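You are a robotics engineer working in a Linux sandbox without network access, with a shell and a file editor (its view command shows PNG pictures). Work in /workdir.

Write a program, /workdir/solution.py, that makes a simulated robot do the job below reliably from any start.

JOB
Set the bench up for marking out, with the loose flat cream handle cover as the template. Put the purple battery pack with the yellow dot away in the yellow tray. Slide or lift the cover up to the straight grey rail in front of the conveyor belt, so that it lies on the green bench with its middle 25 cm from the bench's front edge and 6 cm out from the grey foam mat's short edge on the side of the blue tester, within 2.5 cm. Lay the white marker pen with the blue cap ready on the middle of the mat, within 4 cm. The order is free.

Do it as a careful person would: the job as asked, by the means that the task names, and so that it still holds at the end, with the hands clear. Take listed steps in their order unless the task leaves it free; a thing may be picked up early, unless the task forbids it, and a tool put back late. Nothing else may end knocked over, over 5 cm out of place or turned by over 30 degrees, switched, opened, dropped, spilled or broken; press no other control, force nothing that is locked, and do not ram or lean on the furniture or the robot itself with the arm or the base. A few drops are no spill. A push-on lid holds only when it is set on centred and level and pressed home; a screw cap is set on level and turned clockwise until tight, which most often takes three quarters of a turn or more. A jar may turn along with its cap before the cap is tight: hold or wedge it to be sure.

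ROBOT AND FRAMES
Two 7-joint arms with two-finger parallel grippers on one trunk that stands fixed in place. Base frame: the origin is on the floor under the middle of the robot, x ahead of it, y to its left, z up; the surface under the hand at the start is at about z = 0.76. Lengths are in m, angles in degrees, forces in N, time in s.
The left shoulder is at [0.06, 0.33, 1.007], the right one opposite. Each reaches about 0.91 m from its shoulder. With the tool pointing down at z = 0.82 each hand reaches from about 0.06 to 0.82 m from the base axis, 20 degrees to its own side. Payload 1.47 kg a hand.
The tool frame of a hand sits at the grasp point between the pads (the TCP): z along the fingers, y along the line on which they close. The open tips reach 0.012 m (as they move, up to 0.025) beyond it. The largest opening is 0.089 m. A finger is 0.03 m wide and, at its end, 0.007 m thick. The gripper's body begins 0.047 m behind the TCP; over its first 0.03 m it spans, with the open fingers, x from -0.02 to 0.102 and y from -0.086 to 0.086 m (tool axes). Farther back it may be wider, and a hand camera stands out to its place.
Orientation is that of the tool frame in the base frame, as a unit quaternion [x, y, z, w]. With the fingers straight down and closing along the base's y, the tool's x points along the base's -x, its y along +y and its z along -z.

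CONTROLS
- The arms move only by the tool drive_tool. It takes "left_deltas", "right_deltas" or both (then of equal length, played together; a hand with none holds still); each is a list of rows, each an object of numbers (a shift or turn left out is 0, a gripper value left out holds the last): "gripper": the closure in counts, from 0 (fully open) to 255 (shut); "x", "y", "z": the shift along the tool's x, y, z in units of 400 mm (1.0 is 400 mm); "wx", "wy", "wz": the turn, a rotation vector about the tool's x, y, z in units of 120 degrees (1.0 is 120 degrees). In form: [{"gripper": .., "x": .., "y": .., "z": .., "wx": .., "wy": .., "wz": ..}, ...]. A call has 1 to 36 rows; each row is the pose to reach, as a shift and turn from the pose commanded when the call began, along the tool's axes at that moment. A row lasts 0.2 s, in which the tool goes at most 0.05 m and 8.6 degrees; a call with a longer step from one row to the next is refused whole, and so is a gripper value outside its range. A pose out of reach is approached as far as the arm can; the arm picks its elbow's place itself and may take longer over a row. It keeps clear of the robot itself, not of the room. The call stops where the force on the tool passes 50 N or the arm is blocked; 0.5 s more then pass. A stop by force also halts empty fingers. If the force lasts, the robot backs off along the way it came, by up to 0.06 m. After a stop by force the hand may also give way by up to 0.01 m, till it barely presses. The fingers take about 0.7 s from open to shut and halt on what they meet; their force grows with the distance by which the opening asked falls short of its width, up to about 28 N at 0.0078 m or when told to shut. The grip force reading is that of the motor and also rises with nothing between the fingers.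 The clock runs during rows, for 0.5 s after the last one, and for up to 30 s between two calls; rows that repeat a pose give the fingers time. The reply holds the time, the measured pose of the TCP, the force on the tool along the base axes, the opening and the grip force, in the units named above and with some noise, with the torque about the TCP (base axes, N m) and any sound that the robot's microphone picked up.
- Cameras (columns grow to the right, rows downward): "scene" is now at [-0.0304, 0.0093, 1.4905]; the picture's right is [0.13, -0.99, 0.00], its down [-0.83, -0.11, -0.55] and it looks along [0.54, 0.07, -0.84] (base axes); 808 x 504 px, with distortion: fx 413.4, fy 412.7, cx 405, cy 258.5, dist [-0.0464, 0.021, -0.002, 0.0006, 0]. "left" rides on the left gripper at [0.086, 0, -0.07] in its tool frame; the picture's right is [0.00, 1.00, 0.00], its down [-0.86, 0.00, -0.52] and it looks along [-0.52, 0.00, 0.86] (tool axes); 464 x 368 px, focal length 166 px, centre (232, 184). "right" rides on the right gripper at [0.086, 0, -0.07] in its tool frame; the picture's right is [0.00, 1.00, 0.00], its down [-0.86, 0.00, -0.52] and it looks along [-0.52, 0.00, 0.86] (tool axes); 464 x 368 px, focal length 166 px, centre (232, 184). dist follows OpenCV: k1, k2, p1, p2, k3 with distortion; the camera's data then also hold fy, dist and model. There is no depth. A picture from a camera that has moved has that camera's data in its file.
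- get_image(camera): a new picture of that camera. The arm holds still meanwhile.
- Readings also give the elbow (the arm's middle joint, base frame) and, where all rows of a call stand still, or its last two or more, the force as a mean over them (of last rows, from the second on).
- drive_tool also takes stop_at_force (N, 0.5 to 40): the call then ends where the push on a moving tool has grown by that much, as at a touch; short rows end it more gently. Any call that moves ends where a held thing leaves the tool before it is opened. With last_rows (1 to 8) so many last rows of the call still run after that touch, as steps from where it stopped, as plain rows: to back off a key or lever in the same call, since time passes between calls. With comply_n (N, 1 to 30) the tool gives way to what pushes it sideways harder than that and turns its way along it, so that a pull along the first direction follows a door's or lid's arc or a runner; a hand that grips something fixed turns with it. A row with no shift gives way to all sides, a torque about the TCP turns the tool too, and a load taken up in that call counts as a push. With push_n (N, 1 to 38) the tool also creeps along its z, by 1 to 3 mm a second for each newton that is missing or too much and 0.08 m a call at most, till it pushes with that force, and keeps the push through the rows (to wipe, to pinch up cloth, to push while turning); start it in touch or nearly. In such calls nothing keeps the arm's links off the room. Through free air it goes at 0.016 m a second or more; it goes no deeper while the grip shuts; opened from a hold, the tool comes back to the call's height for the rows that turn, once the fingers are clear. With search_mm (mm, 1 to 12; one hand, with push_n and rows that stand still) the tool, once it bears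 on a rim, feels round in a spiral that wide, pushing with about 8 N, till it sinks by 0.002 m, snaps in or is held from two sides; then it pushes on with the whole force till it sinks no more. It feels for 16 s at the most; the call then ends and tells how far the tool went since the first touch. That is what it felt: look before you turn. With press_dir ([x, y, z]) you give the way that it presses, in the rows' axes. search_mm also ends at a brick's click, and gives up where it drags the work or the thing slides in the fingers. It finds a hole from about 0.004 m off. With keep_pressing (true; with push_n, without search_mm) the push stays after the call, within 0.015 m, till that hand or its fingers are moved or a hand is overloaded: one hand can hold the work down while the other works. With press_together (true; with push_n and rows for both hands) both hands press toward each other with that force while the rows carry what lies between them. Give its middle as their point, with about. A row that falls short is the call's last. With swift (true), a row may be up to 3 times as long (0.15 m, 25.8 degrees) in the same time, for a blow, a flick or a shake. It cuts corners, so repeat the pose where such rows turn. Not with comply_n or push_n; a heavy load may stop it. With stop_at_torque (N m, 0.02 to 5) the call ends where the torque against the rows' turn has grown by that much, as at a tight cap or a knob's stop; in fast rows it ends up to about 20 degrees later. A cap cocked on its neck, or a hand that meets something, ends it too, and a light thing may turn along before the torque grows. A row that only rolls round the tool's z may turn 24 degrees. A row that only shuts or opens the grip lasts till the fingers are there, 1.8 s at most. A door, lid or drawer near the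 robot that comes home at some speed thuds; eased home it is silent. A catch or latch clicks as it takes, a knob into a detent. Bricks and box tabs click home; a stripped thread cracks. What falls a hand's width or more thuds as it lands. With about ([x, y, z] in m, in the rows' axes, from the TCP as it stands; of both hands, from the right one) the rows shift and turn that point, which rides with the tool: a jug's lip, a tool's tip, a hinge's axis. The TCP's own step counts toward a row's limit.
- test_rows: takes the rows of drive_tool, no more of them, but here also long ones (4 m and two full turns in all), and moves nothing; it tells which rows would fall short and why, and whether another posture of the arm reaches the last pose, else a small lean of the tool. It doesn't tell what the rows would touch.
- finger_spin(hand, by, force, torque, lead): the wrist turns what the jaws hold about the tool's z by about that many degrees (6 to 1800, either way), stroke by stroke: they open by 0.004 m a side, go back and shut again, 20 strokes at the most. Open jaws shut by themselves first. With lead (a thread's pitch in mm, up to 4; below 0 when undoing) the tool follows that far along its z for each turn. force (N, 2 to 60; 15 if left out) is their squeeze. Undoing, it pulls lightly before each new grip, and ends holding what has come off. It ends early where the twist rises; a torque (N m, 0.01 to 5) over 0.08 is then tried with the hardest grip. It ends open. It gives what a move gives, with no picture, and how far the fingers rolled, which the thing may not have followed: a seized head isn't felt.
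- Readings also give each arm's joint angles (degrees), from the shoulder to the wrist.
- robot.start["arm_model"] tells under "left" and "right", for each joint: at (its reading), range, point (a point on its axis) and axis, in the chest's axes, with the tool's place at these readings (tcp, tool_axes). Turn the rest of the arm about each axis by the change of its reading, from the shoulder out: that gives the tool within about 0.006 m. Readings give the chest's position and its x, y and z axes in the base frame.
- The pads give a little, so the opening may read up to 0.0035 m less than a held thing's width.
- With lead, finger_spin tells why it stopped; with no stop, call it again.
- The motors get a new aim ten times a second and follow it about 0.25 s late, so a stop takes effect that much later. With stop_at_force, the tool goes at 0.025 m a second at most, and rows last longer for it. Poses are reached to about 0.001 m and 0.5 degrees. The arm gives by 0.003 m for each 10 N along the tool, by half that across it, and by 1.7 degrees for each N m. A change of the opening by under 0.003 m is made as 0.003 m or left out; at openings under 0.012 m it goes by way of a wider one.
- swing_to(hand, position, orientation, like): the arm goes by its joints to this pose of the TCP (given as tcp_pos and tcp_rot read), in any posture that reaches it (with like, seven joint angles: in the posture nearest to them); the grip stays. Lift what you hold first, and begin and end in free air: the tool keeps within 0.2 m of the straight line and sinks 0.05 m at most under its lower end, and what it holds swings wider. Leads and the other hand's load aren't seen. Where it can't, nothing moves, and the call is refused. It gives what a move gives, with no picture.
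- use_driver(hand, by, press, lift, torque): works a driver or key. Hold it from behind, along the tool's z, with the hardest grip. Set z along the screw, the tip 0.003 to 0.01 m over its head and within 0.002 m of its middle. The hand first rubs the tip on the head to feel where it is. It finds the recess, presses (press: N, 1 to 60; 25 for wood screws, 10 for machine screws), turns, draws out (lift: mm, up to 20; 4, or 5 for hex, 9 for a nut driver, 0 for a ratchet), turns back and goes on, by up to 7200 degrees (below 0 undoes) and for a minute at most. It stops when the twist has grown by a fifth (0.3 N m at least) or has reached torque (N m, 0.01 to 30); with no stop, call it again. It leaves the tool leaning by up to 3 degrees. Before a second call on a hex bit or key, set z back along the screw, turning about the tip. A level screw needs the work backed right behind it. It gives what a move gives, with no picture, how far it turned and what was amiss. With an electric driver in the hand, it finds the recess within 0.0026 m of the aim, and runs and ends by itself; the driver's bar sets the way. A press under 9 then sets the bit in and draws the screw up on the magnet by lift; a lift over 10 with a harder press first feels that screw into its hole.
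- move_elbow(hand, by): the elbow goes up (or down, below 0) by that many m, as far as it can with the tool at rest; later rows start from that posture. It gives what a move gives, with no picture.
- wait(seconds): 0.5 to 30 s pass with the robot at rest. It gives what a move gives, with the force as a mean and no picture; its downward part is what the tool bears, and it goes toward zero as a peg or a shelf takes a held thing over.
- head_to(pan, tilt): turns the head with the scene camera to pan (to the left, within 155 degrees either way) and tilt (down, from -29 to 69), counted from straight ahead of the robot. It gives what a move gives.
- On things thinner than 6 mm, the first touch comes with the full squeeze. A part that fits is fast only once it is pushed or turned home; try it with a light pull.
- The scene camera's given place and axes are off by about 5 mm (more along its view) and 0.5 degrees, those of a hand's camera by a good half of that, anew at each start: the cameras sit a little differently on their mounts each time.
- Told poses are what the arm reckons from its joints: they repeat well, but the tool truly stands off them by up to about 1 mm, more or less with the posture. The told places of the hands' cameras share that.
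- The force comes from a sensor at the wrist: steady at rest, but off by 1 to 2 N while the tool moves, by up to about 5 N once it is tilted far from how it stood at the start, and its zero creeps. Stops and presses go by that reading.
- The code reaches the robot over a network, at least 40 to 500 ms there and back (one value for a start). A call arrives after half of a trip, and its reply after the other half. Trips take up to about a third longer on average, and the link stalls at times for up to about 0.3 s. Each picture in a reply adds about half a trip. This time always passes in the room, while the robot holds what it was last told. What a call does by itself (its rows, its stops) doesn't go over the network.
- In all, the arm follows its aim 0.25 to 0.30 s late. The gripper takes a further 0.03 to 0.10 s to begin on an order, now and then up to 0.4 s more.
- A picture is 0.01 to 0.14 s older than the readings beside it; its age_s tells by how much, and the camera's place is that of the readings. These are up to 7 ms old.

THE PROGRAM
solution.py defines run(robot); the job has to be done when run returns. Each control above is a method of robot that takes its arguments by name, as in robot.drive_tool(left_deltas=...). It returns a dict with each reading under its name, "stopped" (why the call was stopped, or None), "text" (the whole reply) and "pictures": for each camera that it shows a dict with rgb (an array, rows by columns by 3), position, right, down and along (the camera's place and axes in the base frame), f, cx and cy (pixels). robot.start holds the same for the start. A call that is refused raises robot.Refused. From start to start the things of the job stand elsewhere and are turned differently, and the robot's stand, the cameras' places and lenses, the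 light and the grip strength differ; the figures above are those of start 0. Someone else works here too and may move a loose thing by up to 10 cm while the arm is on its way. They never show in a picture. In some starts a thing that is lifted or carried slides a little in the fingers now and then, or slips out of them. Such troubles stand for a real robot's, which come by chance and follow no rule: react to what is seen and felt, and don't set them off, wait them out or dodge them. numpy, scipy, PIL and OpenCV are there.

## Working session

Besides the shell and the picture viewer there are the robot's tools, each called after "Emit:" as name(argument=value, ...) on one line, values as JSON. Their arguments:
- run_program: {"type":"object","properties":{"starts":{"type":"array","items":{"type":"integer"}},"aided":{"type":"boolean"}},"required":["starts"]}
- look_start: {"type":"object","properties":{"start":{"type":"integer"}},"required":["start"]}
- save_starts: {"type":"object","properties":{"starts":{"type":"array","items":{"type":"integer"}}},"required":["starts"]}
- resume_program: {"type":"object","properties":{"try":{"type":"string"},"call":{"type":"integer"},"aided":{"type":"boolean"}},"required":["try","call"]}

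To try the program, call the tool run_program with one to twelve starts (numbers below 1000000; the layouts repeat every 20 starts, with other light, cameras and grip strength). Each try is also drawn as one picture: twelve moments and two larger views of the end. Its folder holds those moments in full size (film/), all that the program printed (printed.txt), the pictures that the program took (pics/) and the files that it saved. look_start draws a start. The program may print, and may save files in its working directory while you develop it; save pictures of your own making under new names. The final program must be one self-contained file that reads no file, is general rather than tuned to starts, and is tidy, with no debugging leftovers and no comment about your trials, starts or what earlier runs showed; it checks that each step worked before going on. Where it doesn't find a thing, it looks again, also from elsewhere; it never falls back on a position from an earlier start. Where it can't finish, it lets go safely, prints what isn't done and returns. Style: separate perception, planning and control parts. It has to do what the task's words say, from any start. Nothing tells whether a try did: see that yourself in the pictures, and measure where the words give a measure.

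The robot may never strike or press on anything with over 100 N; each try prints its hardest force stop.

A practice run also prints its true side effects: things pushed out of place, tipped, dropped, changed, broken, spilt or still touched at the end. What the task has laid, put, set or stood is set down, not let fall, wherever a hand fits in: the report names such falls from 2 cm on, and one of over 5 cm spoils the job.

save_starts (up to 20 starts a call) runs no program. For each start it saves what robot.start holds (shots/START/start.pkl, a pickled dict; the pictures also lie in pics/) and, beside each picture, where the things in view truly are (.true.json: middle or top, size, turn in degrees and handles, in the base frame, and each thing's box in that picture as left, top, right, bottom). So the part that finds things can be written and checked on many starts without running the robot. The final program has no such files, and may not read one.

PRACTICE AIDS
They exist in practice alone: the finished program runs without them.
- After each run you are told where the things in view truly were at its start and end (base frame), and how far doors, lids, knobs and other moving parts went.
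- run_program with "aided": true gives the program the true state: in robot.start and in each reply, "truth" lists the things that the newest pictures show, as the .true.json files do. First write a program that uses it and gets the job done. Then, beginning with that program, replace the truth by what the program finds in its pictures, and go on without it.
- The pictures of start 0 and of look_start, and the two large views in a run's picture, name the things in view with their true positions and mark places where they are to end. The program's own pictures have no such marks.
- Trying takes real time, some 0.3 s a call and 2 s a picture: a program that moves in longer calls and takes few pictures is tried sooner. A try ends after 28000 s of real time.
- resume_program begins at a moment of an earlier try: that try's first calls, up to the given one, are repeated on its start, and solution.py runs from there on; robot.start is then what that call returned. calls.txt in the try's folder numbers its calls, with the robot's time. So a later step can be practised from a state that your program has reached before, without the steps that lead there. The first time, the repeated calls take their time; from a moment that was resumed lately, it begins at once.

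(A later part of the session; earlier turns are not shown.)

Emit:
run_program(starts=[0], aided=true)

```text
start 0: the program ran to its end; ended at 97 s after 64 calls; force stops 0; side effects: pack carton right flap was changed; pack carton near flap was changed; pack carton right flap is still touched; picture: runs/003_start0/film.png
truly, at the start (base frame, m): yellow dotted pack middle [0.418, 0.097, 0.774], turned -16.0 degrees; returns tray top [0.487, -0.242, 0.762], turned -176.0 degrees; handle cover middle [0.47, 0.325, 0.771], turned -90.0 degrees; rail right of the mat top [0.645, -0.035, 0.76], turned -90.0 degrees; marker pen middle [0.601, 0.13, 0.774], turned 152.0 degrees; foam mat top [0.52, 0.19, 0.765], turned -90.0 degrees; right flap of the carton of battery packs middle [0.522, 0.464, 0.922], turned to 170.1 degrees (shut 0.0, open 170.0); backing paper middle [0.523, -0.058, 0.761], its own corners [[0.507, -0.069, 0.76], [0.523, -0.077, 0.76], [0.537, -0.048, 0.768], [0.522, -0.039, 0.763]], 100% lying open; returns tray middle [0.487, -0.242, 0.775], turned -176.0 degrees; red dotted pack middle [0.442, -0.269, 0.773], turned -93.0 degrees; backing paper middle [0.554, -0.073, 0.761], its own corners [[0.54, -0.068, 0.76], [0.549, -0.087, 0.76], [0.566, -0.077, 0.767], [0.559, -0.059, 0.76]], 100% lying open; backing paper middle [0.554, -0.038, 0.761], its own corners [[0.556, -0.023, 0.76], [0.538, -0.036, 0.76], [0.552, -0.052, 0.767], [0.569, -0.041, 0.76]], 100% lying open; tester power switch middle [0.573, -0.343, 0.807], turned to -0.0 degrees (shut 0.0, open 24.0); battery pack middle [0.495, 0.429, 0.769], turned -117.0 degrees; battery pack middle [0.542, 0.438, 0.793], turned 170.0 degrees; battery pack middle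 [0.506, 0.554, 0.885], turned -78.0 degrees
truly, at the end (base frame, m): yellow dotted pack middle [0.418, 0.097, 0.774], turned -16.0 degrees; returns tray top [0.487, -0.242, 0.762], turned -176.0 degrees; handle cover middle [0.47, 0.325, 0.771], turned -90.0 degrees; rail right of the mat top [0.645, -0.035, 0.76], turned -90.0 degrees; marker pen middle [0.601, 0.13, 0.774], turned 152.0 degrees; foam mat top [0.52, 0.19, 0.765], turned -90.0 degrees; backing paper middle [0.523, -0.058, 0.761], its own corners [[0.507, -0.069, 0.76], [0.523, -0.077, 0.76], [0.537, -0.048, 0.768], [0.522, -0.039, 0.763]], 100% lying open; backing paper middle [0.554, -0.073, 0.761], its own corners [[0.54, -0.068, 0.76], [0.549, -0.087, 0.76], [0.566, -0.077, 0.767], [0.559, -0.059, 0.76]], 100% lying open; returns tray middle [0.487, -0.242, 0.775], turned -176.0 degrees; backing paper middle [0.554, -0.038, 0.761], its own corners [[0.556, -0.023, 0.76], [0.538, -0.036, 0.76], [0.552, -0.052, 0.767], [0.569, -0.041, 0.76]], 100% lying open; red dotted pack middle [0.442, -0.269, 0.773], turned -93.0 degrees; tester power switch middle [0.573, -0.343, 0.807], turned to -0.0 degrees (shut 0.0, open 24.0); battery pack middle [0.495, 0.429, 0.769], turned -117.0 degrees; battery pack middle [0.542, 0.438, 0.793], turned 170.0 degrees; right flap of the carton of battery packs middle [0.527, 0.483, 0.871], turned to 228.0 degrees (shut 0.0, open 170.0); battery pack middle [0.498, 0.476, 0.788], turned -90.0 degrees
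truly, parts that move: right flap of the carton of battery packs turns from 0 (shut) to 170 (open) degrees: 170.1 at the start, 170.1 to 228 on the way, 228 at the end; tester power switch turns from 0 (shut) to 24 (open) degrees: -0 at the start, -0 to -0 on the way, -0 at the end; test button slides from 0 (shut) to 4 (open) mm: -0 at the start, -0 to -0 on the way, -0 at the end
nged by as much as was asked; the commanded pose now lies on the row's line, as far along as the tool got w 0.0 F [0.1, 0.2, 0.3] [24.4, 52.7, -8.1, 69.1, 7.4, 58.7, -164.6] t 72.4 []
go right [ 0.695 -0.11   0.85 ] -> [0.6947, -0.1103, 0.8491] None w 0.0 F [-0.3, 0.2, -0.5] [23.9, 47.8, -7.7, 66.7, 6.1, 65.9, -164.0] t 73.7 []
go right [ 0.64 -0.11  0.85] -> [0.6402, -0.1097, 0.8505] None w 0.0 F [-0.2, 0.4, 0.0] [26.6, 35.8, -7.4, 86.7, 4.9, 57.7, -162.2] t 74.9 []
go right [ 0.64 -0.11  0.79] -> [0.6407, -0.11, 0.7904] None w 0.0 F [-0.2, 0.3, 0.1] [27.0, 40.9, -8.0, 88.9, 7.3, 50.5, -163.3] t 76.1 []
go right [ 0.68  -0.11   0.789] -> [0.6798, -0.1093, 0.7889] None w 0.0 F [-0.5, 0.9, -0.1] [24.7, 48.7, -7.4, 75.3, 6.5, 56.4, -164.0] t 81.1 []
go right [ 0.63 -0.11  0.8 ] -> [0.6287, -0.1106, 0.7997] None w 0.0 F [-0.1, 0.6, 0.0] [27.0, 38.0, -7.1, 92.1, 5.5, 50.2, -162.3] t 82.3 []
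go right [ 0.6  -0.08  0.88] -> [0.6016, -0.0796, 0.8812] None w 0.0888 F [0.1, 0.4, 0.0] [31.4, 29.0, -8.2, 92.3, 4.9, 58.9, -158.1] t 83.9 []
time_s: 86.2
left_tcp_pos: [0.3997, 0.2335, 1.076]
left_tcp_rot: [0.0, 1.0, 0.0, 0.0]
left_contact_force: [0.2, -0.4, -0.1]
left_wrist_torque: [0.05, 0.02, -0.01]
left_width: 0.0888
left_gripper_force: 0.2
left_joint angles: [42.4, -26.5, -20.6, 122.5, -9.1, 82.5, -155.0]
left_elbow: [0.009, 0.4022, 1.291]
right_tcp_pos: [0.6016, -0.08, 0.8806]
right_tcp_rot: [0.002, 1.0, 0.002, -0.001]
right_contact_force: [0.0, 0.4, -0.3]
right_wrist_torque: [-0.06, 0.0, 0.01]
right_width: 0.0888
right_gripper_force: 0.1
right_joint angles: [31.3, 29.1, -8.2, 92.3, 5.0, 59.0, -158.1]
right_elbow: [0.2241, -0.2391, 1.238]
chest position: [-0.0001, 0.0001, 1.007]
chest axes: [[1.0, 0.0, 0.0], [0.0, 1.0, 0.0], [0.0, 0.0, 1.0]]
head pan, tilt: [10.0, 45.0] []
go left [0.45 0.2  0.95] -> [0.4493, 0.2002, 0.9494] None w 0.0888 F [0.4, -0.1, -0.1] [43.8, -10.9, -24.2, 130.6, -5.1, 59.7, -157.3] t 87.8 []
go left [0.45 0.2  0.95] -> [0.4498, 0.1974, 0.9534] stopped in row 12 (left hand): the arm was blocked (forearm on something outside); the commanded pose is now the measured one w 0.0888 F [0.1, -0.3, -0.2] [128.8, -95.1, -57.0, 123.4, -75.5, 118.9, -175.9] t 91.6 []
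go right [ 0.45 -0.12  0.95] -> [0.45, -0.12, 0.9498] None w 0.0888 F [-0.3, 0.1, 0.4] [34.5, -4.1, -6.0, 124.6, -0.8, 59.3, -151.4] t 94.5 []
go right [ 0.45 -0.12  0.95] -> [0.4504, -0.1196, 0.9498] None w 0.0888 F [-0.2, 0.2, -0.1] [33.2, -3.6, -4.8, 123.9, -0.4, 60.0, -121.1] t 96.3 []
```

```bash
cd /workdir/runs/003_start0; ls . pics; cut -c1-900 printed.txt | grep -v -E '^(left|right)_|^chest|^head' | head -90
```

```text
.:
calls.txt
film
film.png
p01_right.pkl
p02_right.pkl
p03_scene.pkl
p04_left.pkl
p05_left.pkl
p06_scene.pkl
p07_right.pkl
pics
printed.txt
solution.py

pics:
000_left.json
000_left.png
000_right.json
000_right.png
000_scene.json
000_scene.png
008_right.json
008_right.png
066_right.json
066_right.png
067_scene.json
067_scene.png
070_left.json
070_left.png
073_left.json
073_left.png
074_scene.json
074_scene.png
077_right.json
077_right.png
TEST left [0.65, -0.062, 0.785] -90 {'stopped': None, 'text': 'every row is in reach', 'every row is in reach': ''}
TEST left [0.65, -0.062, 0.785] 90 {'stopped': None, 'text': 'left hand would fall short: row 10, 11, 12, 13 (row 10: joint 7 at its end (1 is at the shoulder); short by 0.03 m and 6.0 degrees; another posture of the arm reaches the last pose)', 'left hand would fall short': 'row 10, 11, 12, 13 (row 10: joint 7 at its end (1 is at the shoulder); short by 0.03 m and 6.0 degrees; another posture of the arm reaches the last pose)'}
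TEST left [0.65, -0.112, 0.785] 90 {'stopped': None, 'text': 'left hand would fall short: row 10, 11, 12, 13 (row 10: joint 7 at its end (1 is at the shoulder); short by 0.03 m and 5.0 degrees; no clear posture reaches the last pose from here; it does with the tool turned by [-11.0, -11.0, 0.0] degrees about the base axes)', 'left hand would fall short': 'row 10, 11, 12, 13 (row 10: joint 7 at its end (1 is at the shoulder); short by 0.03 m and 5.0 degrees; no clear posture reaches the last pose from here; it does with the tool turned by [-11.0, -11.0, 0.0] degrees about the base axes)'}
TEST right [0.47, 0.325, 0.785] 180 {'stopped': None, 'text': 'right hand would fall short: row 9, 10, 11, 12, 13, 14 (row 9: the arm would meet the other arm; short by 0.009 m and 0.0 degrees; no clear posture reaches the last pose from here; it does with the tool turned by [30.0, 0.0, 0.0] degrees about the base axes)', 'right hand would fall short': 'row 9, 10, 11, 12, 13, 14 (row 9: the arm would meet the other arm; short by 0.009 m and 0.0 degrees; no clear posture reaches the last pose from here; it does with the tool turned by [30.0, 0.0, 0.0] degrees about the base axes)'}
TEST right [0.55, 0.14, 0.785] 90 {'stopped': None, 'text': 'every row is in reach', 'every row is in reach': ''}
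TEST right [0.55, 0.14, 0.785] -90 {'stopped': None, 'text': 'right hand would fall short: row 11, 12, 13 (row 11: joint 7 at its end (1 is at the shoulder); short by 0.02 m and 5.0 degrees; another posture of the arm reaches the last pose)', 'right hand would fall short': 'row 11, 12, 13 (row 11: joint 7 at its end (1 is at the shoulder); short by 0.02 m and 5.0 degrees; another posture of the arm reaches the last pose)'}
go right [ 0.55 -0.12  0.95] -> [0.5505, -0.1204, 0.9502] None w 0.0888 F [0.5, -0.2, 0.6] [38.4, 13.5, -16.8, 103.5, 4.3, 63.7, -159.8] t 3.3 []
time_s: 3.3
right joints allow a turn about the tool's z of: [360.0, -10.0]
dict_keys(['stopped', 'text', 'time_s', 'left_tcp_pos', 'left_tcp_rot', 'left_contact_force', 'left_wrist_torque', 'left_width', 'left_gripper_force', 'left_joint angles', 'left_elbow', 'right_tcp_pos', 'right_tcp_rot', 'right_contact_force', 'right_wrist_torque', 'right_width', 'right_gripper_force', 'right_joint angles', 'right_elbow', "right joints allow a turn about the tool's z of", 'chest position', 'chest axes', 'head pan, tilt', 'truth', 'pictures'])
taken
go right [ 0.46 -0.11  0.8 ] -> [0.4603, -0.1098, 0.7999] None w 0.0888 F [0.3, -0.1, -0.1] [40.9, 13.6, -12.0, 131.1, 4.7, 35.6, -154.5] t 5.5 []
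go right [ 0.46  -0.11   0.795] -> [0.4599, -0.1101, 0.7946] None w 0.0888 F [0.3, 0.2, 0.1] [40.7, 14.3, -11.8, 131.2, 5.0, 34.9, -154.8] t 6.5 []
go right [ 0.46 -0.11  0.76] -> [0.4596, -0.1096, 0.7721] stopped in row 14 (right hand): the force on the tool changed by as much as was asked; the commanded pose now lies on the row's line, as far along as the tool got w 0.0888 F [0.1, 0.3, 0.5] [42.3, 17.6, -13.1, 131.6, 7.5, 31.5, -156.5] t 10.1 []
time_s: 10.1
right joints allow a turn about the tool's z of: [360.0, -20.0]
stopped in row 14 (right hand): the force on the tool changed by as much as was asked; the commanded pose now lies on the row's line, as far along as the tool got
  rest 0 [0.4595, -0.1096, 0.7721] [-0.3, 0.1, 0.5] 0.0888
go right [ 0.46 -0.11  0.8 ] -> [0.46, -0.1105, 0.7998] None w 0.0747 F [0.2, 0.0, 0.1] [42.5, 13.7, -13.7, 131.1, 5.4, 35.8, -155.2] t 12.9 []
go right [ 0.46  -0.11   0.795] -> [0.4602, -0.1095, 0.7951] None w 0.0747 F [0.1, 0.1, 0.1] [42.4, 14.4, -13.4, 131.0, 5.7, 35.2, -155.2] t 14.0 []
go right [ 0.46 -0.11  0.76] -> [0.4608, -0.1098, 0.7774] stopped in row 12 (right hand): the force on the tool changed by as much as was asked; the commanded pose now lies on the row's line, as far along as the tool got w 0.0747 F [-0.1, 0.0, 0.2] [41.6, 16.9, -12.5, 131.3, 6.8, 32.4, -156.1] t 17.1 []
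  rest 40 [0.4608, -0.1098, 0.7774] [0.0, -0.1, 0.5] 0.0747
go right [ 0.46 -0.11  0.8 ] -> [0.4592, -0.1109, 0.7998] None w 0.0609 F [0.2, -0.2, 0.0] [42.0, 13.2, -13.1, 131.8, 4.8, 35.0, -154.6] t 20.0 []
go right [ 0.46  -0.11   0.795] -> [0.4602, -0.1092, 0.7945] None w 0.0609 F [-0.1, 0.1, 0.1] [41.3, 14.4, -12.5, 131.2, 6.2, 34.9, -156.3] t 21.1 []
go right [ 0.46 -0.11  0.76] -> [0.4599, -0.1095, 0.7808] stopped in row 10 (right hand): the force on the tool changed by as much as was asked; the commanded pose now lies on the row's line, as far along as the tool got w 0.0609 F [0.0, 0.1, 0.3] [41.2, 16.3, -12.1, 131.3, 6.2, 32.9, -155.6] t 23.8 []
  rest 80 [0.4598, -0.1095, 0.7808] [0.1, 0.0, 0.2] 0.0609
go right [ 0.46 -0.11  0.8 ] -> [0.4602, -0.1102, 0.8001] None w 0.0507 F [0.0, 0.2, -0.1] [41.3, 13.6, -12.4, 131.0, 5.0, 35.8, -154.7] t 26.7 []
go right [ 0.46  -0.11   0.795] -> [0.4602, -0.1104, 0.7945] None w 0.0507 F [-0.1, 0.2, 0.1] [41.0, 14.4, -12.2, 131.1, 5.2, 35.0, -155.5] t 27.7 []
go right [ 0.46 -0.11  0.76] -> [0.4595, -0.11, 0.7827] stopped in row 8 (right hand): the force on the tool changed by as much as was asked; the commanded pose now lies on the row's line, as far along as the tool got w 0.0507 F [0.2, 0.5, 0.6] [40.7, 15.9, -11.6, 131.5, 5.8, 33.1, -155.8] t 30.1 []
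  rest 110 [0.4595, -0.1101, 0.7827] [-0.2, 0.2, 0.2] 0.0507
go right [ 0.46 -0.11  0.8 ] -> [0.4608, -0.1098, 0.8] None w 0.0396 F [0.0, 0.1, -0.1] [40.9, 13.6, -12.0, 131.1, 4.7, 35.5, -154.3] t 33.0 []
go right [ 0.46  -0.11   0.795] -> [0.4597, -0.1101, 0.7946] None w 0.0396 F [0.0, 0.0, 0.3] [40.8, 14.2, -11.8, 131.4, 4.9, 34.7, -154.4] t 34.0 []
go right [ 0.46 -0.11  0.76] -> [0.4602, -0.1096, 0.784] stopped in row 8 (right hand): the force on the tool changed by as much as was asked; the commanded pose now lies on the row's line, as far along as the tool got w 0.0396 F [0.2, 0.1, 0.3] [40.3, 15.8, -11.2, 131.4, 5.4, 33.1, -155.3] t 36.4 []
  rest 140 [0.4603, -0.1096, 0.7841] [0.0, 0.3, 0.5] 0.0396
go right [ 0.46 -0.11  0.8 ] -> [0.4591, -0.1104, 0.7998] None w 0.0297 F [-0.1, 0.3, 0.0] [40.3, 13.4, -11.4, 131.3, 4.7, 35.7, -154.4] t 39.2 []
go right [ 0.46  -0.11   0.795] -> [0.4606, -0.1099, 0.7946] None w 0.0297 F [-0.1, 0.2, 0.2] [40.0, 14.3, -11.2, 131.1, 5.0, 35.1, -155.1] t 40.3 []
go right [ 0.46 -0.11  0.76] -> [0.4605, -0.11, 0.7848] stopped in row 8 (right hand): the force on the tool changed by as much as was asked; the commanded pose now lies on the row's line, as far along as the tool got w 0.0297 F [-0.1, 0.3, 0.5] [39.6, 15.7, -10.7, 131.2, 5.4, 33.5, -155.4] t 42.6 []
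  rest 170 [0.4606, -0.11, 0.7848] [-0.2, 0.3, 0.3] 0.0297
go right [ 0.46 -0.11  0.8 ] -> [0.4599, -0.1101, 0.8] None w 0.0189 F [0.0, 0.1, -0.3] [40.0, 13.3, -11.0, 131.5, 4.2, 35.2, -153.9] t 45.4 []
go right [ 0.46  -0.11   0.795] -> [0.46, -0.11, 0.7948] None w 0.0189 F [0.2, 0.4, 0.0] [39.6, 14.3, -10.7, 131.1, 4.7, 35.2, -154.8] t 46.6 []
go right [ 0.46 -0.11  0.76] -> [0.46, -0.11, 0.7852] stopped in row 7 (right hand): the force on the tool changed by as much as was asked; the commanded pose now lies on the row's line, as far along as the tool got w 0.0189 F [-0.3, 0.1, 0.3] [39.3, 15.6, -10.3, 131.2, 5.1, 33.6, -155.1] t 48.9 []
  rest 200 [0.46, -0.1099, 0.7852] [-0.1, 0.0, -0.1] 0.0189
go right [ 0.46 -0.11  0.8 ] -> [0.4593, -0.11, 0.7997] None w 0.0096 F [0.4, 0.1, 0.2] [39.6, 13.3, -10.6, 131.5, 4.0, 35.3, -153.7] t 51.2 []
go right [ 0.46  -0.11   0.795] -> [0.4609, -0.1098, 0.795] None w 0.0096 F [-0.3, 0.2, -0.1] [39.1, 14.4, -10.3, 130.8, 4.5, 35.4, -154.7] t 52.3 []
go right [ 0.46 -0.11  0.76] -> [0.4603, -0.1098, 0.785] stopped in row 7 (right hand): the force on the tool changed by as much as was asked; the commanded pose now lies on the row's line, as far along as the tool got w 0.0096 F [-0.1, 0.3, 0.2] [38.8, 15.7, -9.9, 131.1, 4.9, 33.8, -155.0] t 54.5 []
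  rest 230 [0.4605, -0.1098, 0.785] [-0.1, 0.5, 0.1] 0.0096
go right [ 0.46 -0.11  0.8 ] -> [0.4594, -0.1101, 0.8001] None w 0.0 F [-0.2, 0.2, -0.1] [39.1, 13.3, -10.2, 131.5, 3.8, 35.3, -153.6] t 56.9 []
go right [ 0.46  -0.11   0.795] -> [0.4598, -0.1099, 0.7945] None w 0.0 F [-0.3, 0.4, -0.1] [38.8, 14.3, -9.8, 131.0, 4.3, 35.3, -154.5] t 57.9 []
go right [ 0.46 -0.11  0.76] -> [0.4599, -0.1095, 0.7843] stopped in row 7 (right hand): the force on the tool changed by as much as was asked; the commanded pose now lies on the row's line, as far along as the tool got w 0.0 F [0.0, 0.1, 0.1] [38.4, 15.8, -9.4, 131.2, 4.7, 33.6, -154.8] t 60.1 []
  rest 255 [0.46, -0.1095, 0.7843] [0.2, -0.1, 0.1] 0.0
go right [ 0.46 -0.11  0.85] -> [0.4595, -0.1112, 0.8503] None w 0.0 F [-0.1, 0.4, -0.3] [38.4, 6.9, -9.8, 129.7, 1.5, 43.3, -152.1] t 62.7 []
go right [ 0.695 -0.11   0.85 ] -> [0.695, -0.1094, 0.8497] None w 0.0 F [0.1, 0.8, 0.1] [24.7, 48.0, -9.3, 66.3, 8.0, 66.3, -164.9] t 64.7 []
go right [ 0.695 -0.11   0.78 ] -> [0.6952, -0.1092, 0.7842] stopped in row 35 (right hand): the force on the tool changed by as much as was asked; the commanded pose now lies on the row's line, as far along as the tool got w 0.0 F [0.1, 0.2, 0.3] [24.4, 52.7, -8.1, 69.1, 7.4, 58.7, -164.6] t 72.4 []
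go right [ 0.695 -0.11   0.85 ] -> [0.6947, -0.1103, 0.8491] None w 0.0 F [-0.3, 0.2, -0.5] [23.9, 47.8, -7.7, 66.7, 6.1, 65.9, -164.0] t 73.7 []
go right [ 0.64 -0.11  0.85] -> [0.6402, -0.1097, 0.8505] None w 0.0 F [-0.2, 0.4, 0.0] [26.6, 35.8, -7.4, 86.7, 4.9, 57.7, -162.2] t 74.9 []
go right [ 0.64 -0.11  0.79] -> [0.6407, -0.11, 0.7904] None w 0.0 F [-0.2, 0.3, 0.1] [27.0, 40.9, -8.0, 88.9, 7.3, 50.5, -163.3] t 76.1 []
go right [ 0.68  -0.11   0.789] -> [0.6798, -0.1093, 0.7889] None w 0.0 F [-0.5, 0.9, -0.1] [24.7, 48.7, -7.4, 75.3, 6.5, 56.4, -164.0] t 81.1 []
go right [ 0.63 -0.11  0.8 ] -> [0.6287, -0.1106, 0.7997] None w 0.0 F [-0.1, 0.6, 0.0] [27.0, 38.0, -7.1, 92.1, 5.5, 50.2, -162.3] t 82.3 []
go right [ 0.6  -0.08  0.88] -> [0.6016, -0.0796, 0.8812] None w 0.0888 F [0.1, 0.4, 0.0] [31.4, 29.0, -8.2, 92.3, 4.9, 58.9, -158.1] t 83.9 []
time_s: 86.2
go left [0.45 0.2  0.95] -> [0.4493, 0.2002, 0.9494] None w 0.0888 F [0.4, -0.1, -0.1] [43.8, -10.9, -24.2, 130.6, -5.1, 59.7, -157.3] t 87.8 []
go left [0.45 0.2  0.95] -> [0.4498, 0.1974, 0.9534] stopped in row 12 (left hand): the arm was blocked (forearm on something outside); the commanded pose is now the measured one w 0.0888 F [0.1, -0.3, -0.2] [128.8, -95.1, -57.0, 123.4, -75.5, 118.9, -175.9] t 91.6 []
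go right [ 0.45 -0.12  0.95] -> [0.45, -0.12, 0.9498] None w 0.0888 F [-0.3, 0.1, 0.4] [34.5, -4.1, -6.0, 124.6, -0.8, 59.3, -151.4] t 94.5 []
go right [ 0.45 -0.12  0.95] -> [0.4504, -0.1196, 0.9498] None w 0.0888 F [-0.2, 0.2, -0.1] [33.2, -3.6, -4.8, 123.9, -0.4, 60.0, -121.1] t 96.3 []
```

View /workdir/runs/003_start0/film.png

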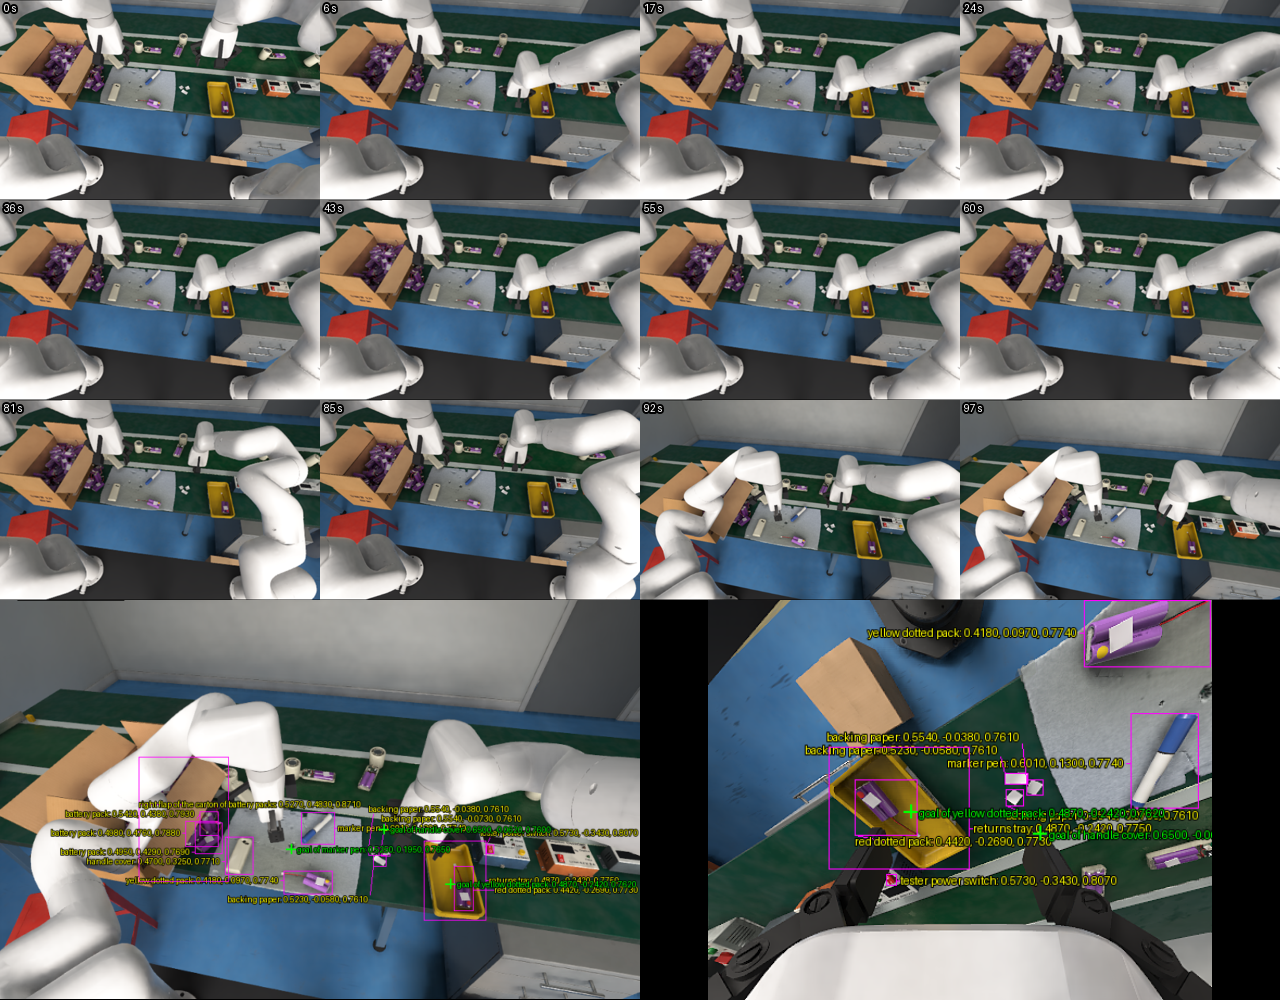

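```bash
cd /workdir/runs/003_start0; python3 - <<'E'
import cv2,numpy as np
a=[cv2.resize(cv2.imread(f'pics/{n}.png'),None,fx=1.7,fy=1.7,interpolation=cv2.INTER_CUBIC) for n in ['008_right','066_right','070_left','073_left']]
cv2.imwrite('/workdir/dev/o.png',np.vstack([np.hstack(a[:2]),np.hstack(a[2:])]))
a=cv2.imread('pics/074_scene.png')[100:400,100:600]
cv2.imwrite('/workdir/dev/o2.png',cv2.resize(a,None,fx=3,fy=3,interpolation=cv2.INTER_CUBIC))
E
head -20 calls.txt | cut -c1-200
```

```text
1 0.2 s test_rows
2 0.5 s test_rows
3 0.7 s test_rows
4 1.0 s test_rows
5 1.3 s test_rows
6 1.6 s test_rows
7 3.3 s drive_tool
8 3.6 s get_image
9 5.5 s drive_tool
10 6.5 s drive_tool
11 10.1 s drive_tool
12 11.3 s wait
13 12.9 s drive_tool
14 14.0 s drive_tool
15 17.1 s drive_tool
16 18.4 s wait
17 20.0 s drive_tool
18 21.1 s drive_tool
19 23.8 s drive_tool
20 25.1 s wait
```

View /workdir/dev/o.png

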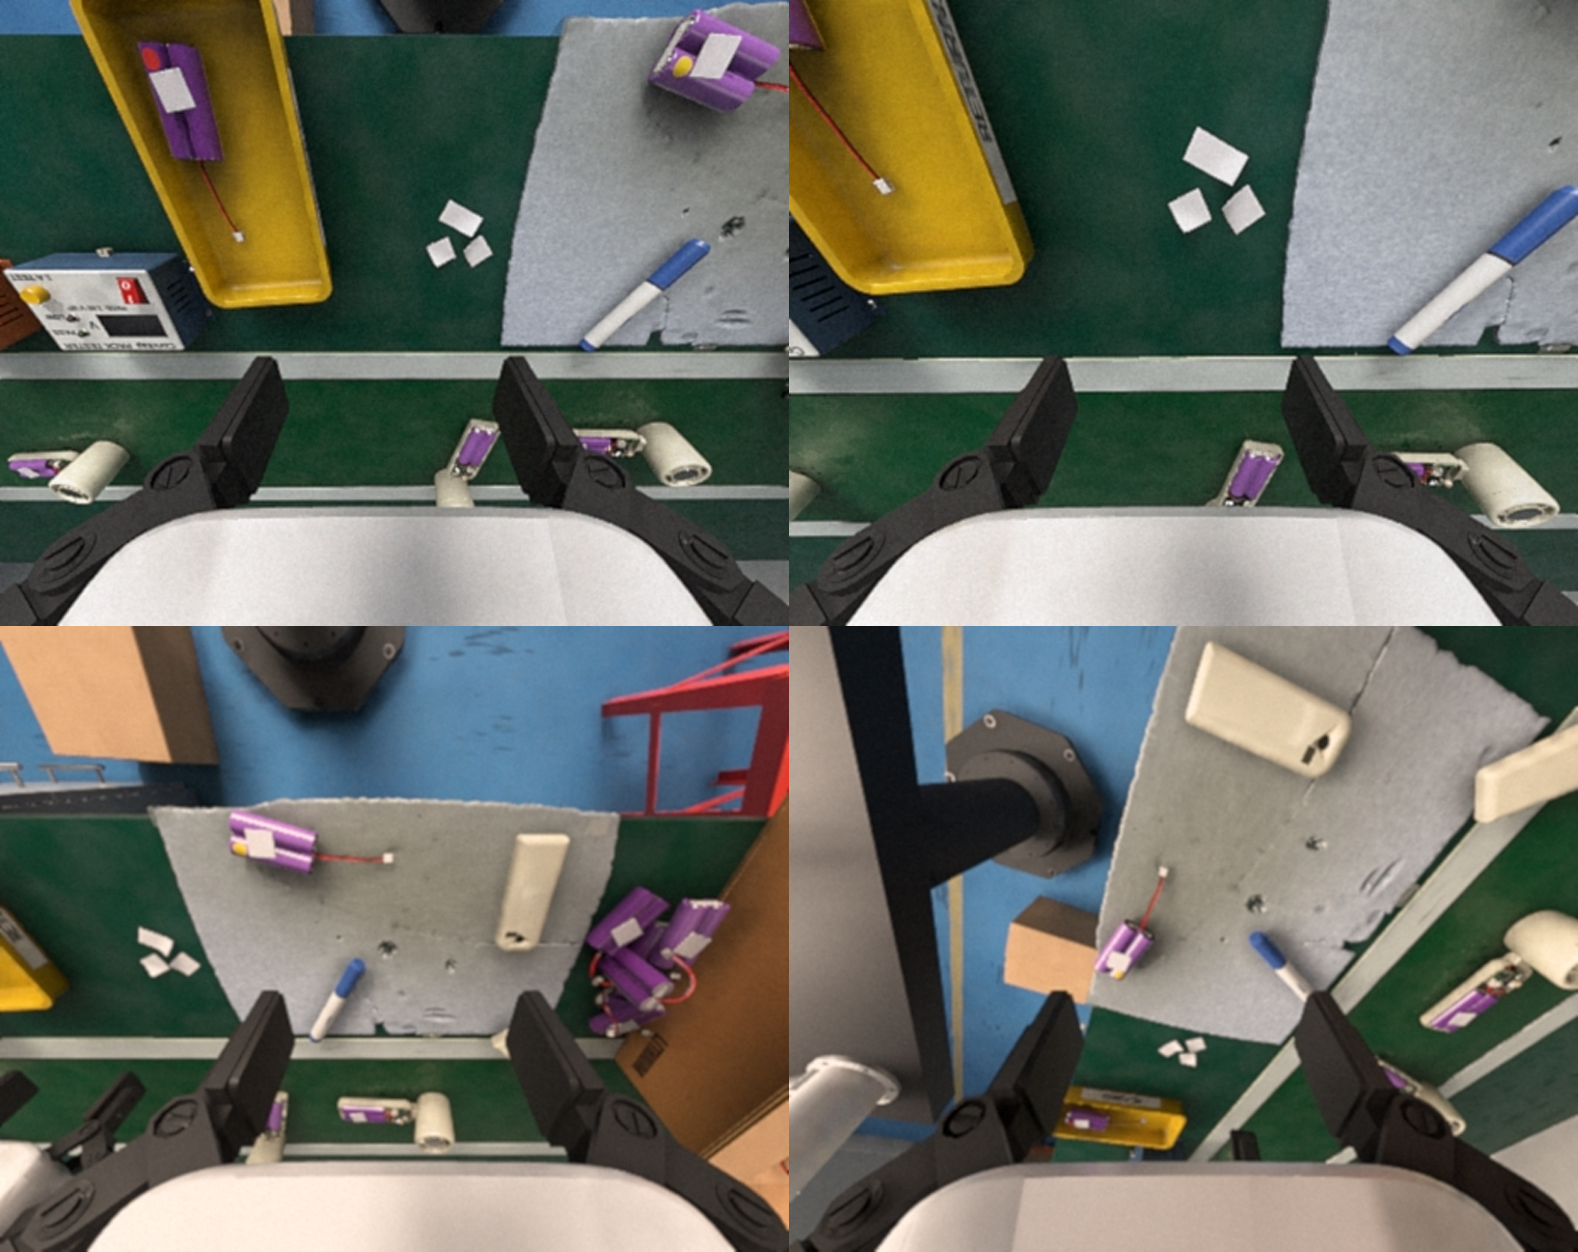

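View /workdir/dev/o2.png

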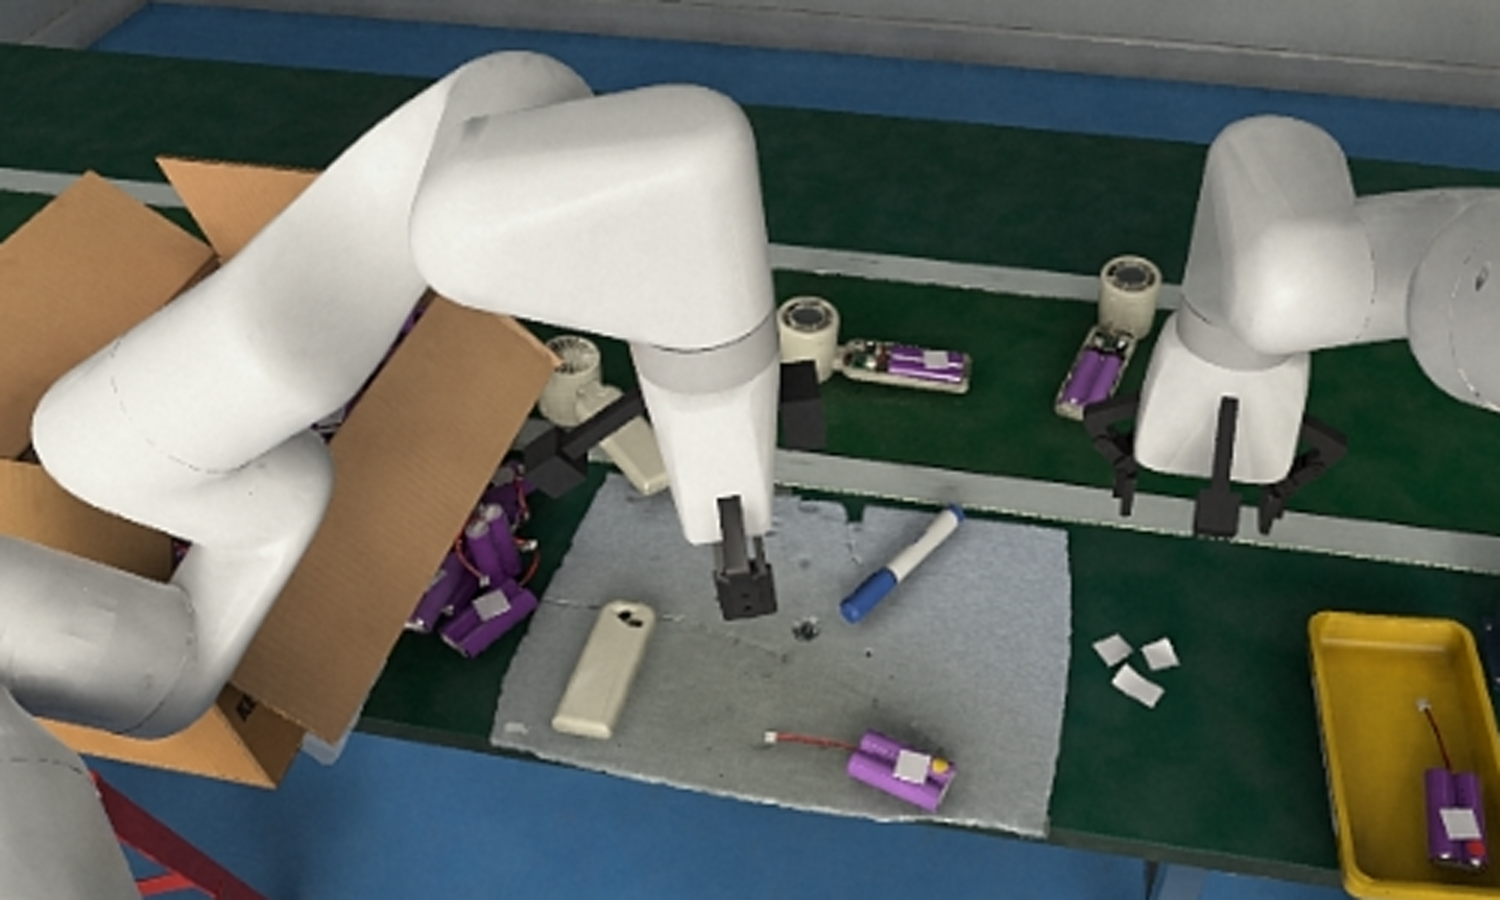

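```bash
cd /workdir; cat > solution.py <<'E'
import numpy as np, pickle
from scipy.spatial.transform import Rotation as Rot
SH={'left':np.array([0.06,0.33]),'right':np.array([0.06,-0.33])}
SG={'left':1,'right':-1}
def wrap(a): return (a+180)%360-180
def down(yaw):
    c,s=np.cos(np.radians(yaw)),np.sin(np.radians(yaw))
    return Rot.from_matrix(np.array([[c,s,0],[s,-c,0],[0,0,-1.]]))
def az(h,p): d=np.array(p[:2])-SH[h]; return np.degrees(np.arctan2(d[1],d[0]))
def tip(w): return np.interp(w,[0,.0096,.0189,.0297,.0396,.0507,.0609,.0747,.0888],[.0243,.025,.0252,.0248,.024,.0227,.0208,.0174,.0121])
def cnt(w): return int(np.clip(round((0.0888-w)/0.000348),0,255))
def unit(a): return np.array([np.cos(np.radians(a)),np.sin(np.radians(a))])
class A:
    def __init__(s,robot): s.r=robot; s.st=robot.start; s.n=0; s.T={}; s.upd(s.st)
    def upd(s,r):
        for t in r.get('truth',[]) if isinstance(r.get('truth'),list) else r.get('truth',{}).get('things',[]):
            s.T[t['name']+('' if 'centre' in t else ' top')]=t
    def pose(s,h): return np.array(s.st[h+'_tcp_pos']),Rot.from_quat(s.st[h+'_tcp_rot'])
    def yaw(s,h):
        p,R=s.pose(h); x=R.apply([1,0,0]); y=np.degrees(np.arctan2(x[1],x[0]))
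        e=az(h,p)+SG[h]*s.st[h+'_joint angles'][6]
        return e+wrap(y-e)
    def go(s,h,p,yaw=None,g=None,step=0.045,**kw):
        p=np.array(p,float); p0,R0=s.pose(h); y0=s.yaw(h)
        y1=y0 if yaw is None else az(h,p)+wrap(yaw-az(h,p))
        n=int(max(1,np.ceil(np.linalg.norm(p-p0)/step),np.ceil(abs(y1-y0)/8)))
        rows=[]
        for i in range(1,n+1):
            a=R0.inv().apply((p-p0)*i/n)/0.4; b=np.degrees((R0.inv()*down(y0+(y1-y0)*i/n)).as_rotvec())/120
            r=dict(zip(['x','y','z','wx','wy','wz'],map(float,[*a,*b])))
            if g is not None: r['gripper']=g
            rows.append(r)
        if n>36:
            s.st=s.r.drive_tool(**{h+'_deltas':rows[:36]},**kw)
            if s.st['stopped'] is None: return s.go(h,p,yaw,g,step,**kw)
        else: s.st=s.r.drive_tool(**{h+'_deltas':rows},**kw)
        s.log(h,'go',np.round(p,3),round(y1)); return s.st
    def log(s,h,*a):
        print(h,*a,'->',s.st[h+'_tcp_pos'],(s.st['stopped'] or '')[:90],'w',s.st[h+'_width'],s.st[h+'_gripper_force'],'F',s.st[h+'_contact_force'],s.st[h+'_joint angles'],'el',s.st[h+'_elbow'][2],'t',s.st['time_s'],[k for k in s.st if 'sound' in k or 'hear' in k])
    def grip(s,h,g):
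        s.st=s.r.drive_tool(**{h+'_deltas':[{'gripper':g}]}); s.log(h,'grip',g)
    def pic(s,c,tag):
        r=s.r.get_image(camera=c); s.n+=1; s.upd(r)
        pickle.dump(dict(reply=r,state=s.st,T=dict(s.T),tag=tag,cam=c),open(f'p{s.n:02d}_{c}_{tag}.pkl','wb')); return r
    def park(s,h,swing=False):
        p=np.array([0.42,0.5*SG[h],1.12]); a=az(h,p)
        p0,_=s.pose(h)
        s.go(h,[p0[0],p0[1],max(p0[2],1.10 if swing else 1.03)])
        if swing:
            s.st=s.r.swing_to(hand=h,position=list(p),orientation=list(down(0).as_quat()),like=[-SG[h]*a,0,0,105,0,75,0]); s.log(h,'swing')
        else: s.go(h,p,0)
def thing(a,n):
    t=a.T[n]; return np.array(t['centre'][:2]),t['yaw']+(0 if n in('marker pen','returns tray') else 90),t['foot_top_z'][0]
def transfer(a,h,n,w,goal,gyaws,gz,mat):
    p,hd,z=thing(a,n)
    opts=[(max(abs(wrap(hd+f-az(h,p))),abs(wrap((hd if g is None else g)+f-az(h,goal)))),f,hd if g is None else g) for f in(0,180) for g in gyaws]
    opts=[(c+(1000 if p[1]>mat[1]+0.07 and unit(hd+f)[1]>0.3 else 0),f,g) for c,f,g in opts]
    _,f,g=min(opts); print('PLAN',n,h,p,hd,min(opts))
    gate=[min(p[0],0.55),min(p[1],mat[1])]
    a.go(h,[*gate,1.0],hd+f); a.pic(h,'gate')
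    a.go(h,[*gate,0.845],hd+f)
    a.go(h,[*p,0.845],hd+f); a.pic(h,'hover')
    p2,hd,z=thing(a,n)
    if np.linalg.norm(p2-p)>0.01: print('MOVED',p,p2); p=p2; a.go(h,[*p,0.845],hd+f); a.pic(h,'hover')
    o=w+0.018
    a.go(h,[*p,z+0.024+tip(o)],hd+f,cnt(o),step=0.01)
    a.go(h,[*p,z-0.004+tip(o)],hd+f,step=0.0025,stop_at_force=3)
    zs=a.pose(h)[0][2]-tip(o); print('surface',zs)
    zg=zs+tip(w)+0.0015
    a.go(h,[*p,zg],hd+f); a.grip(h,255); a.pic(h,'gripped')
    a.go(h,[*p,0.826],hd+f,step=0.01); a.pic(h,'lifted'); print(a.T[n]); 
    if n.startswith('yel'): a.pic('scene','carry')
    a.go(h,[*goal,0.826],g+f,step=0.025); a.pic(h,'over'); print(a.T[n])
    a.go(h,[*goal,zg-zs+gz-0.005],g+f,step=0.0025,stop_at_force=3)
    a.grip(h,cnt(w+0.010))
    a.go(h,[*goal,0.845],g+f,step=0.015); a.grip(h,0); a.pic(h,'placed'); print(a.T[n])
    a.go(h,[min(goal[0],0.6),goal[1],0.96]); a.pic(h,'after')
def run(robot):
    a=A(robot)
    for h in('left','right'): a.park(h,True)
    a.st=robot.head_to(pan=4,tilt=52); a.pic('scene','survey')
    mat=np.array(a.T['foam mat top']['top'][:2])
    a.go('right',[mat[0]-0.03,mat[1]-0.22,1.0],0); a.pic('right','survey')
    tp,ty,_=thing(a,'returns tray')
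    goal=tp-0.048*unit(ty)-0.011*unit(ty+90)
    transfer(a,'right','yellow dotted pack',0.036,goal,[ty],0.762,mat)
    goal=mat+[0.13,-0.252]; p,_,_=thing(a,'handle cover')
    h=min(SH,key=lambda h:max(np.linalg.norm(p-SH[h]),np.linalg.norm(goal-SH[h])))
    if h=='left': a.park('right')
    transfer(a,h,'handle cover',0.044,goal,[90,-90],0.76,mat)
    if h=='right': a.park('right')
    transfer(a,'left','marker pen',0.02,mat+0.005,[None],0.765,mat)
    a.park('left'); a.pic('scene','end')
E
```

```text
(no output)
```

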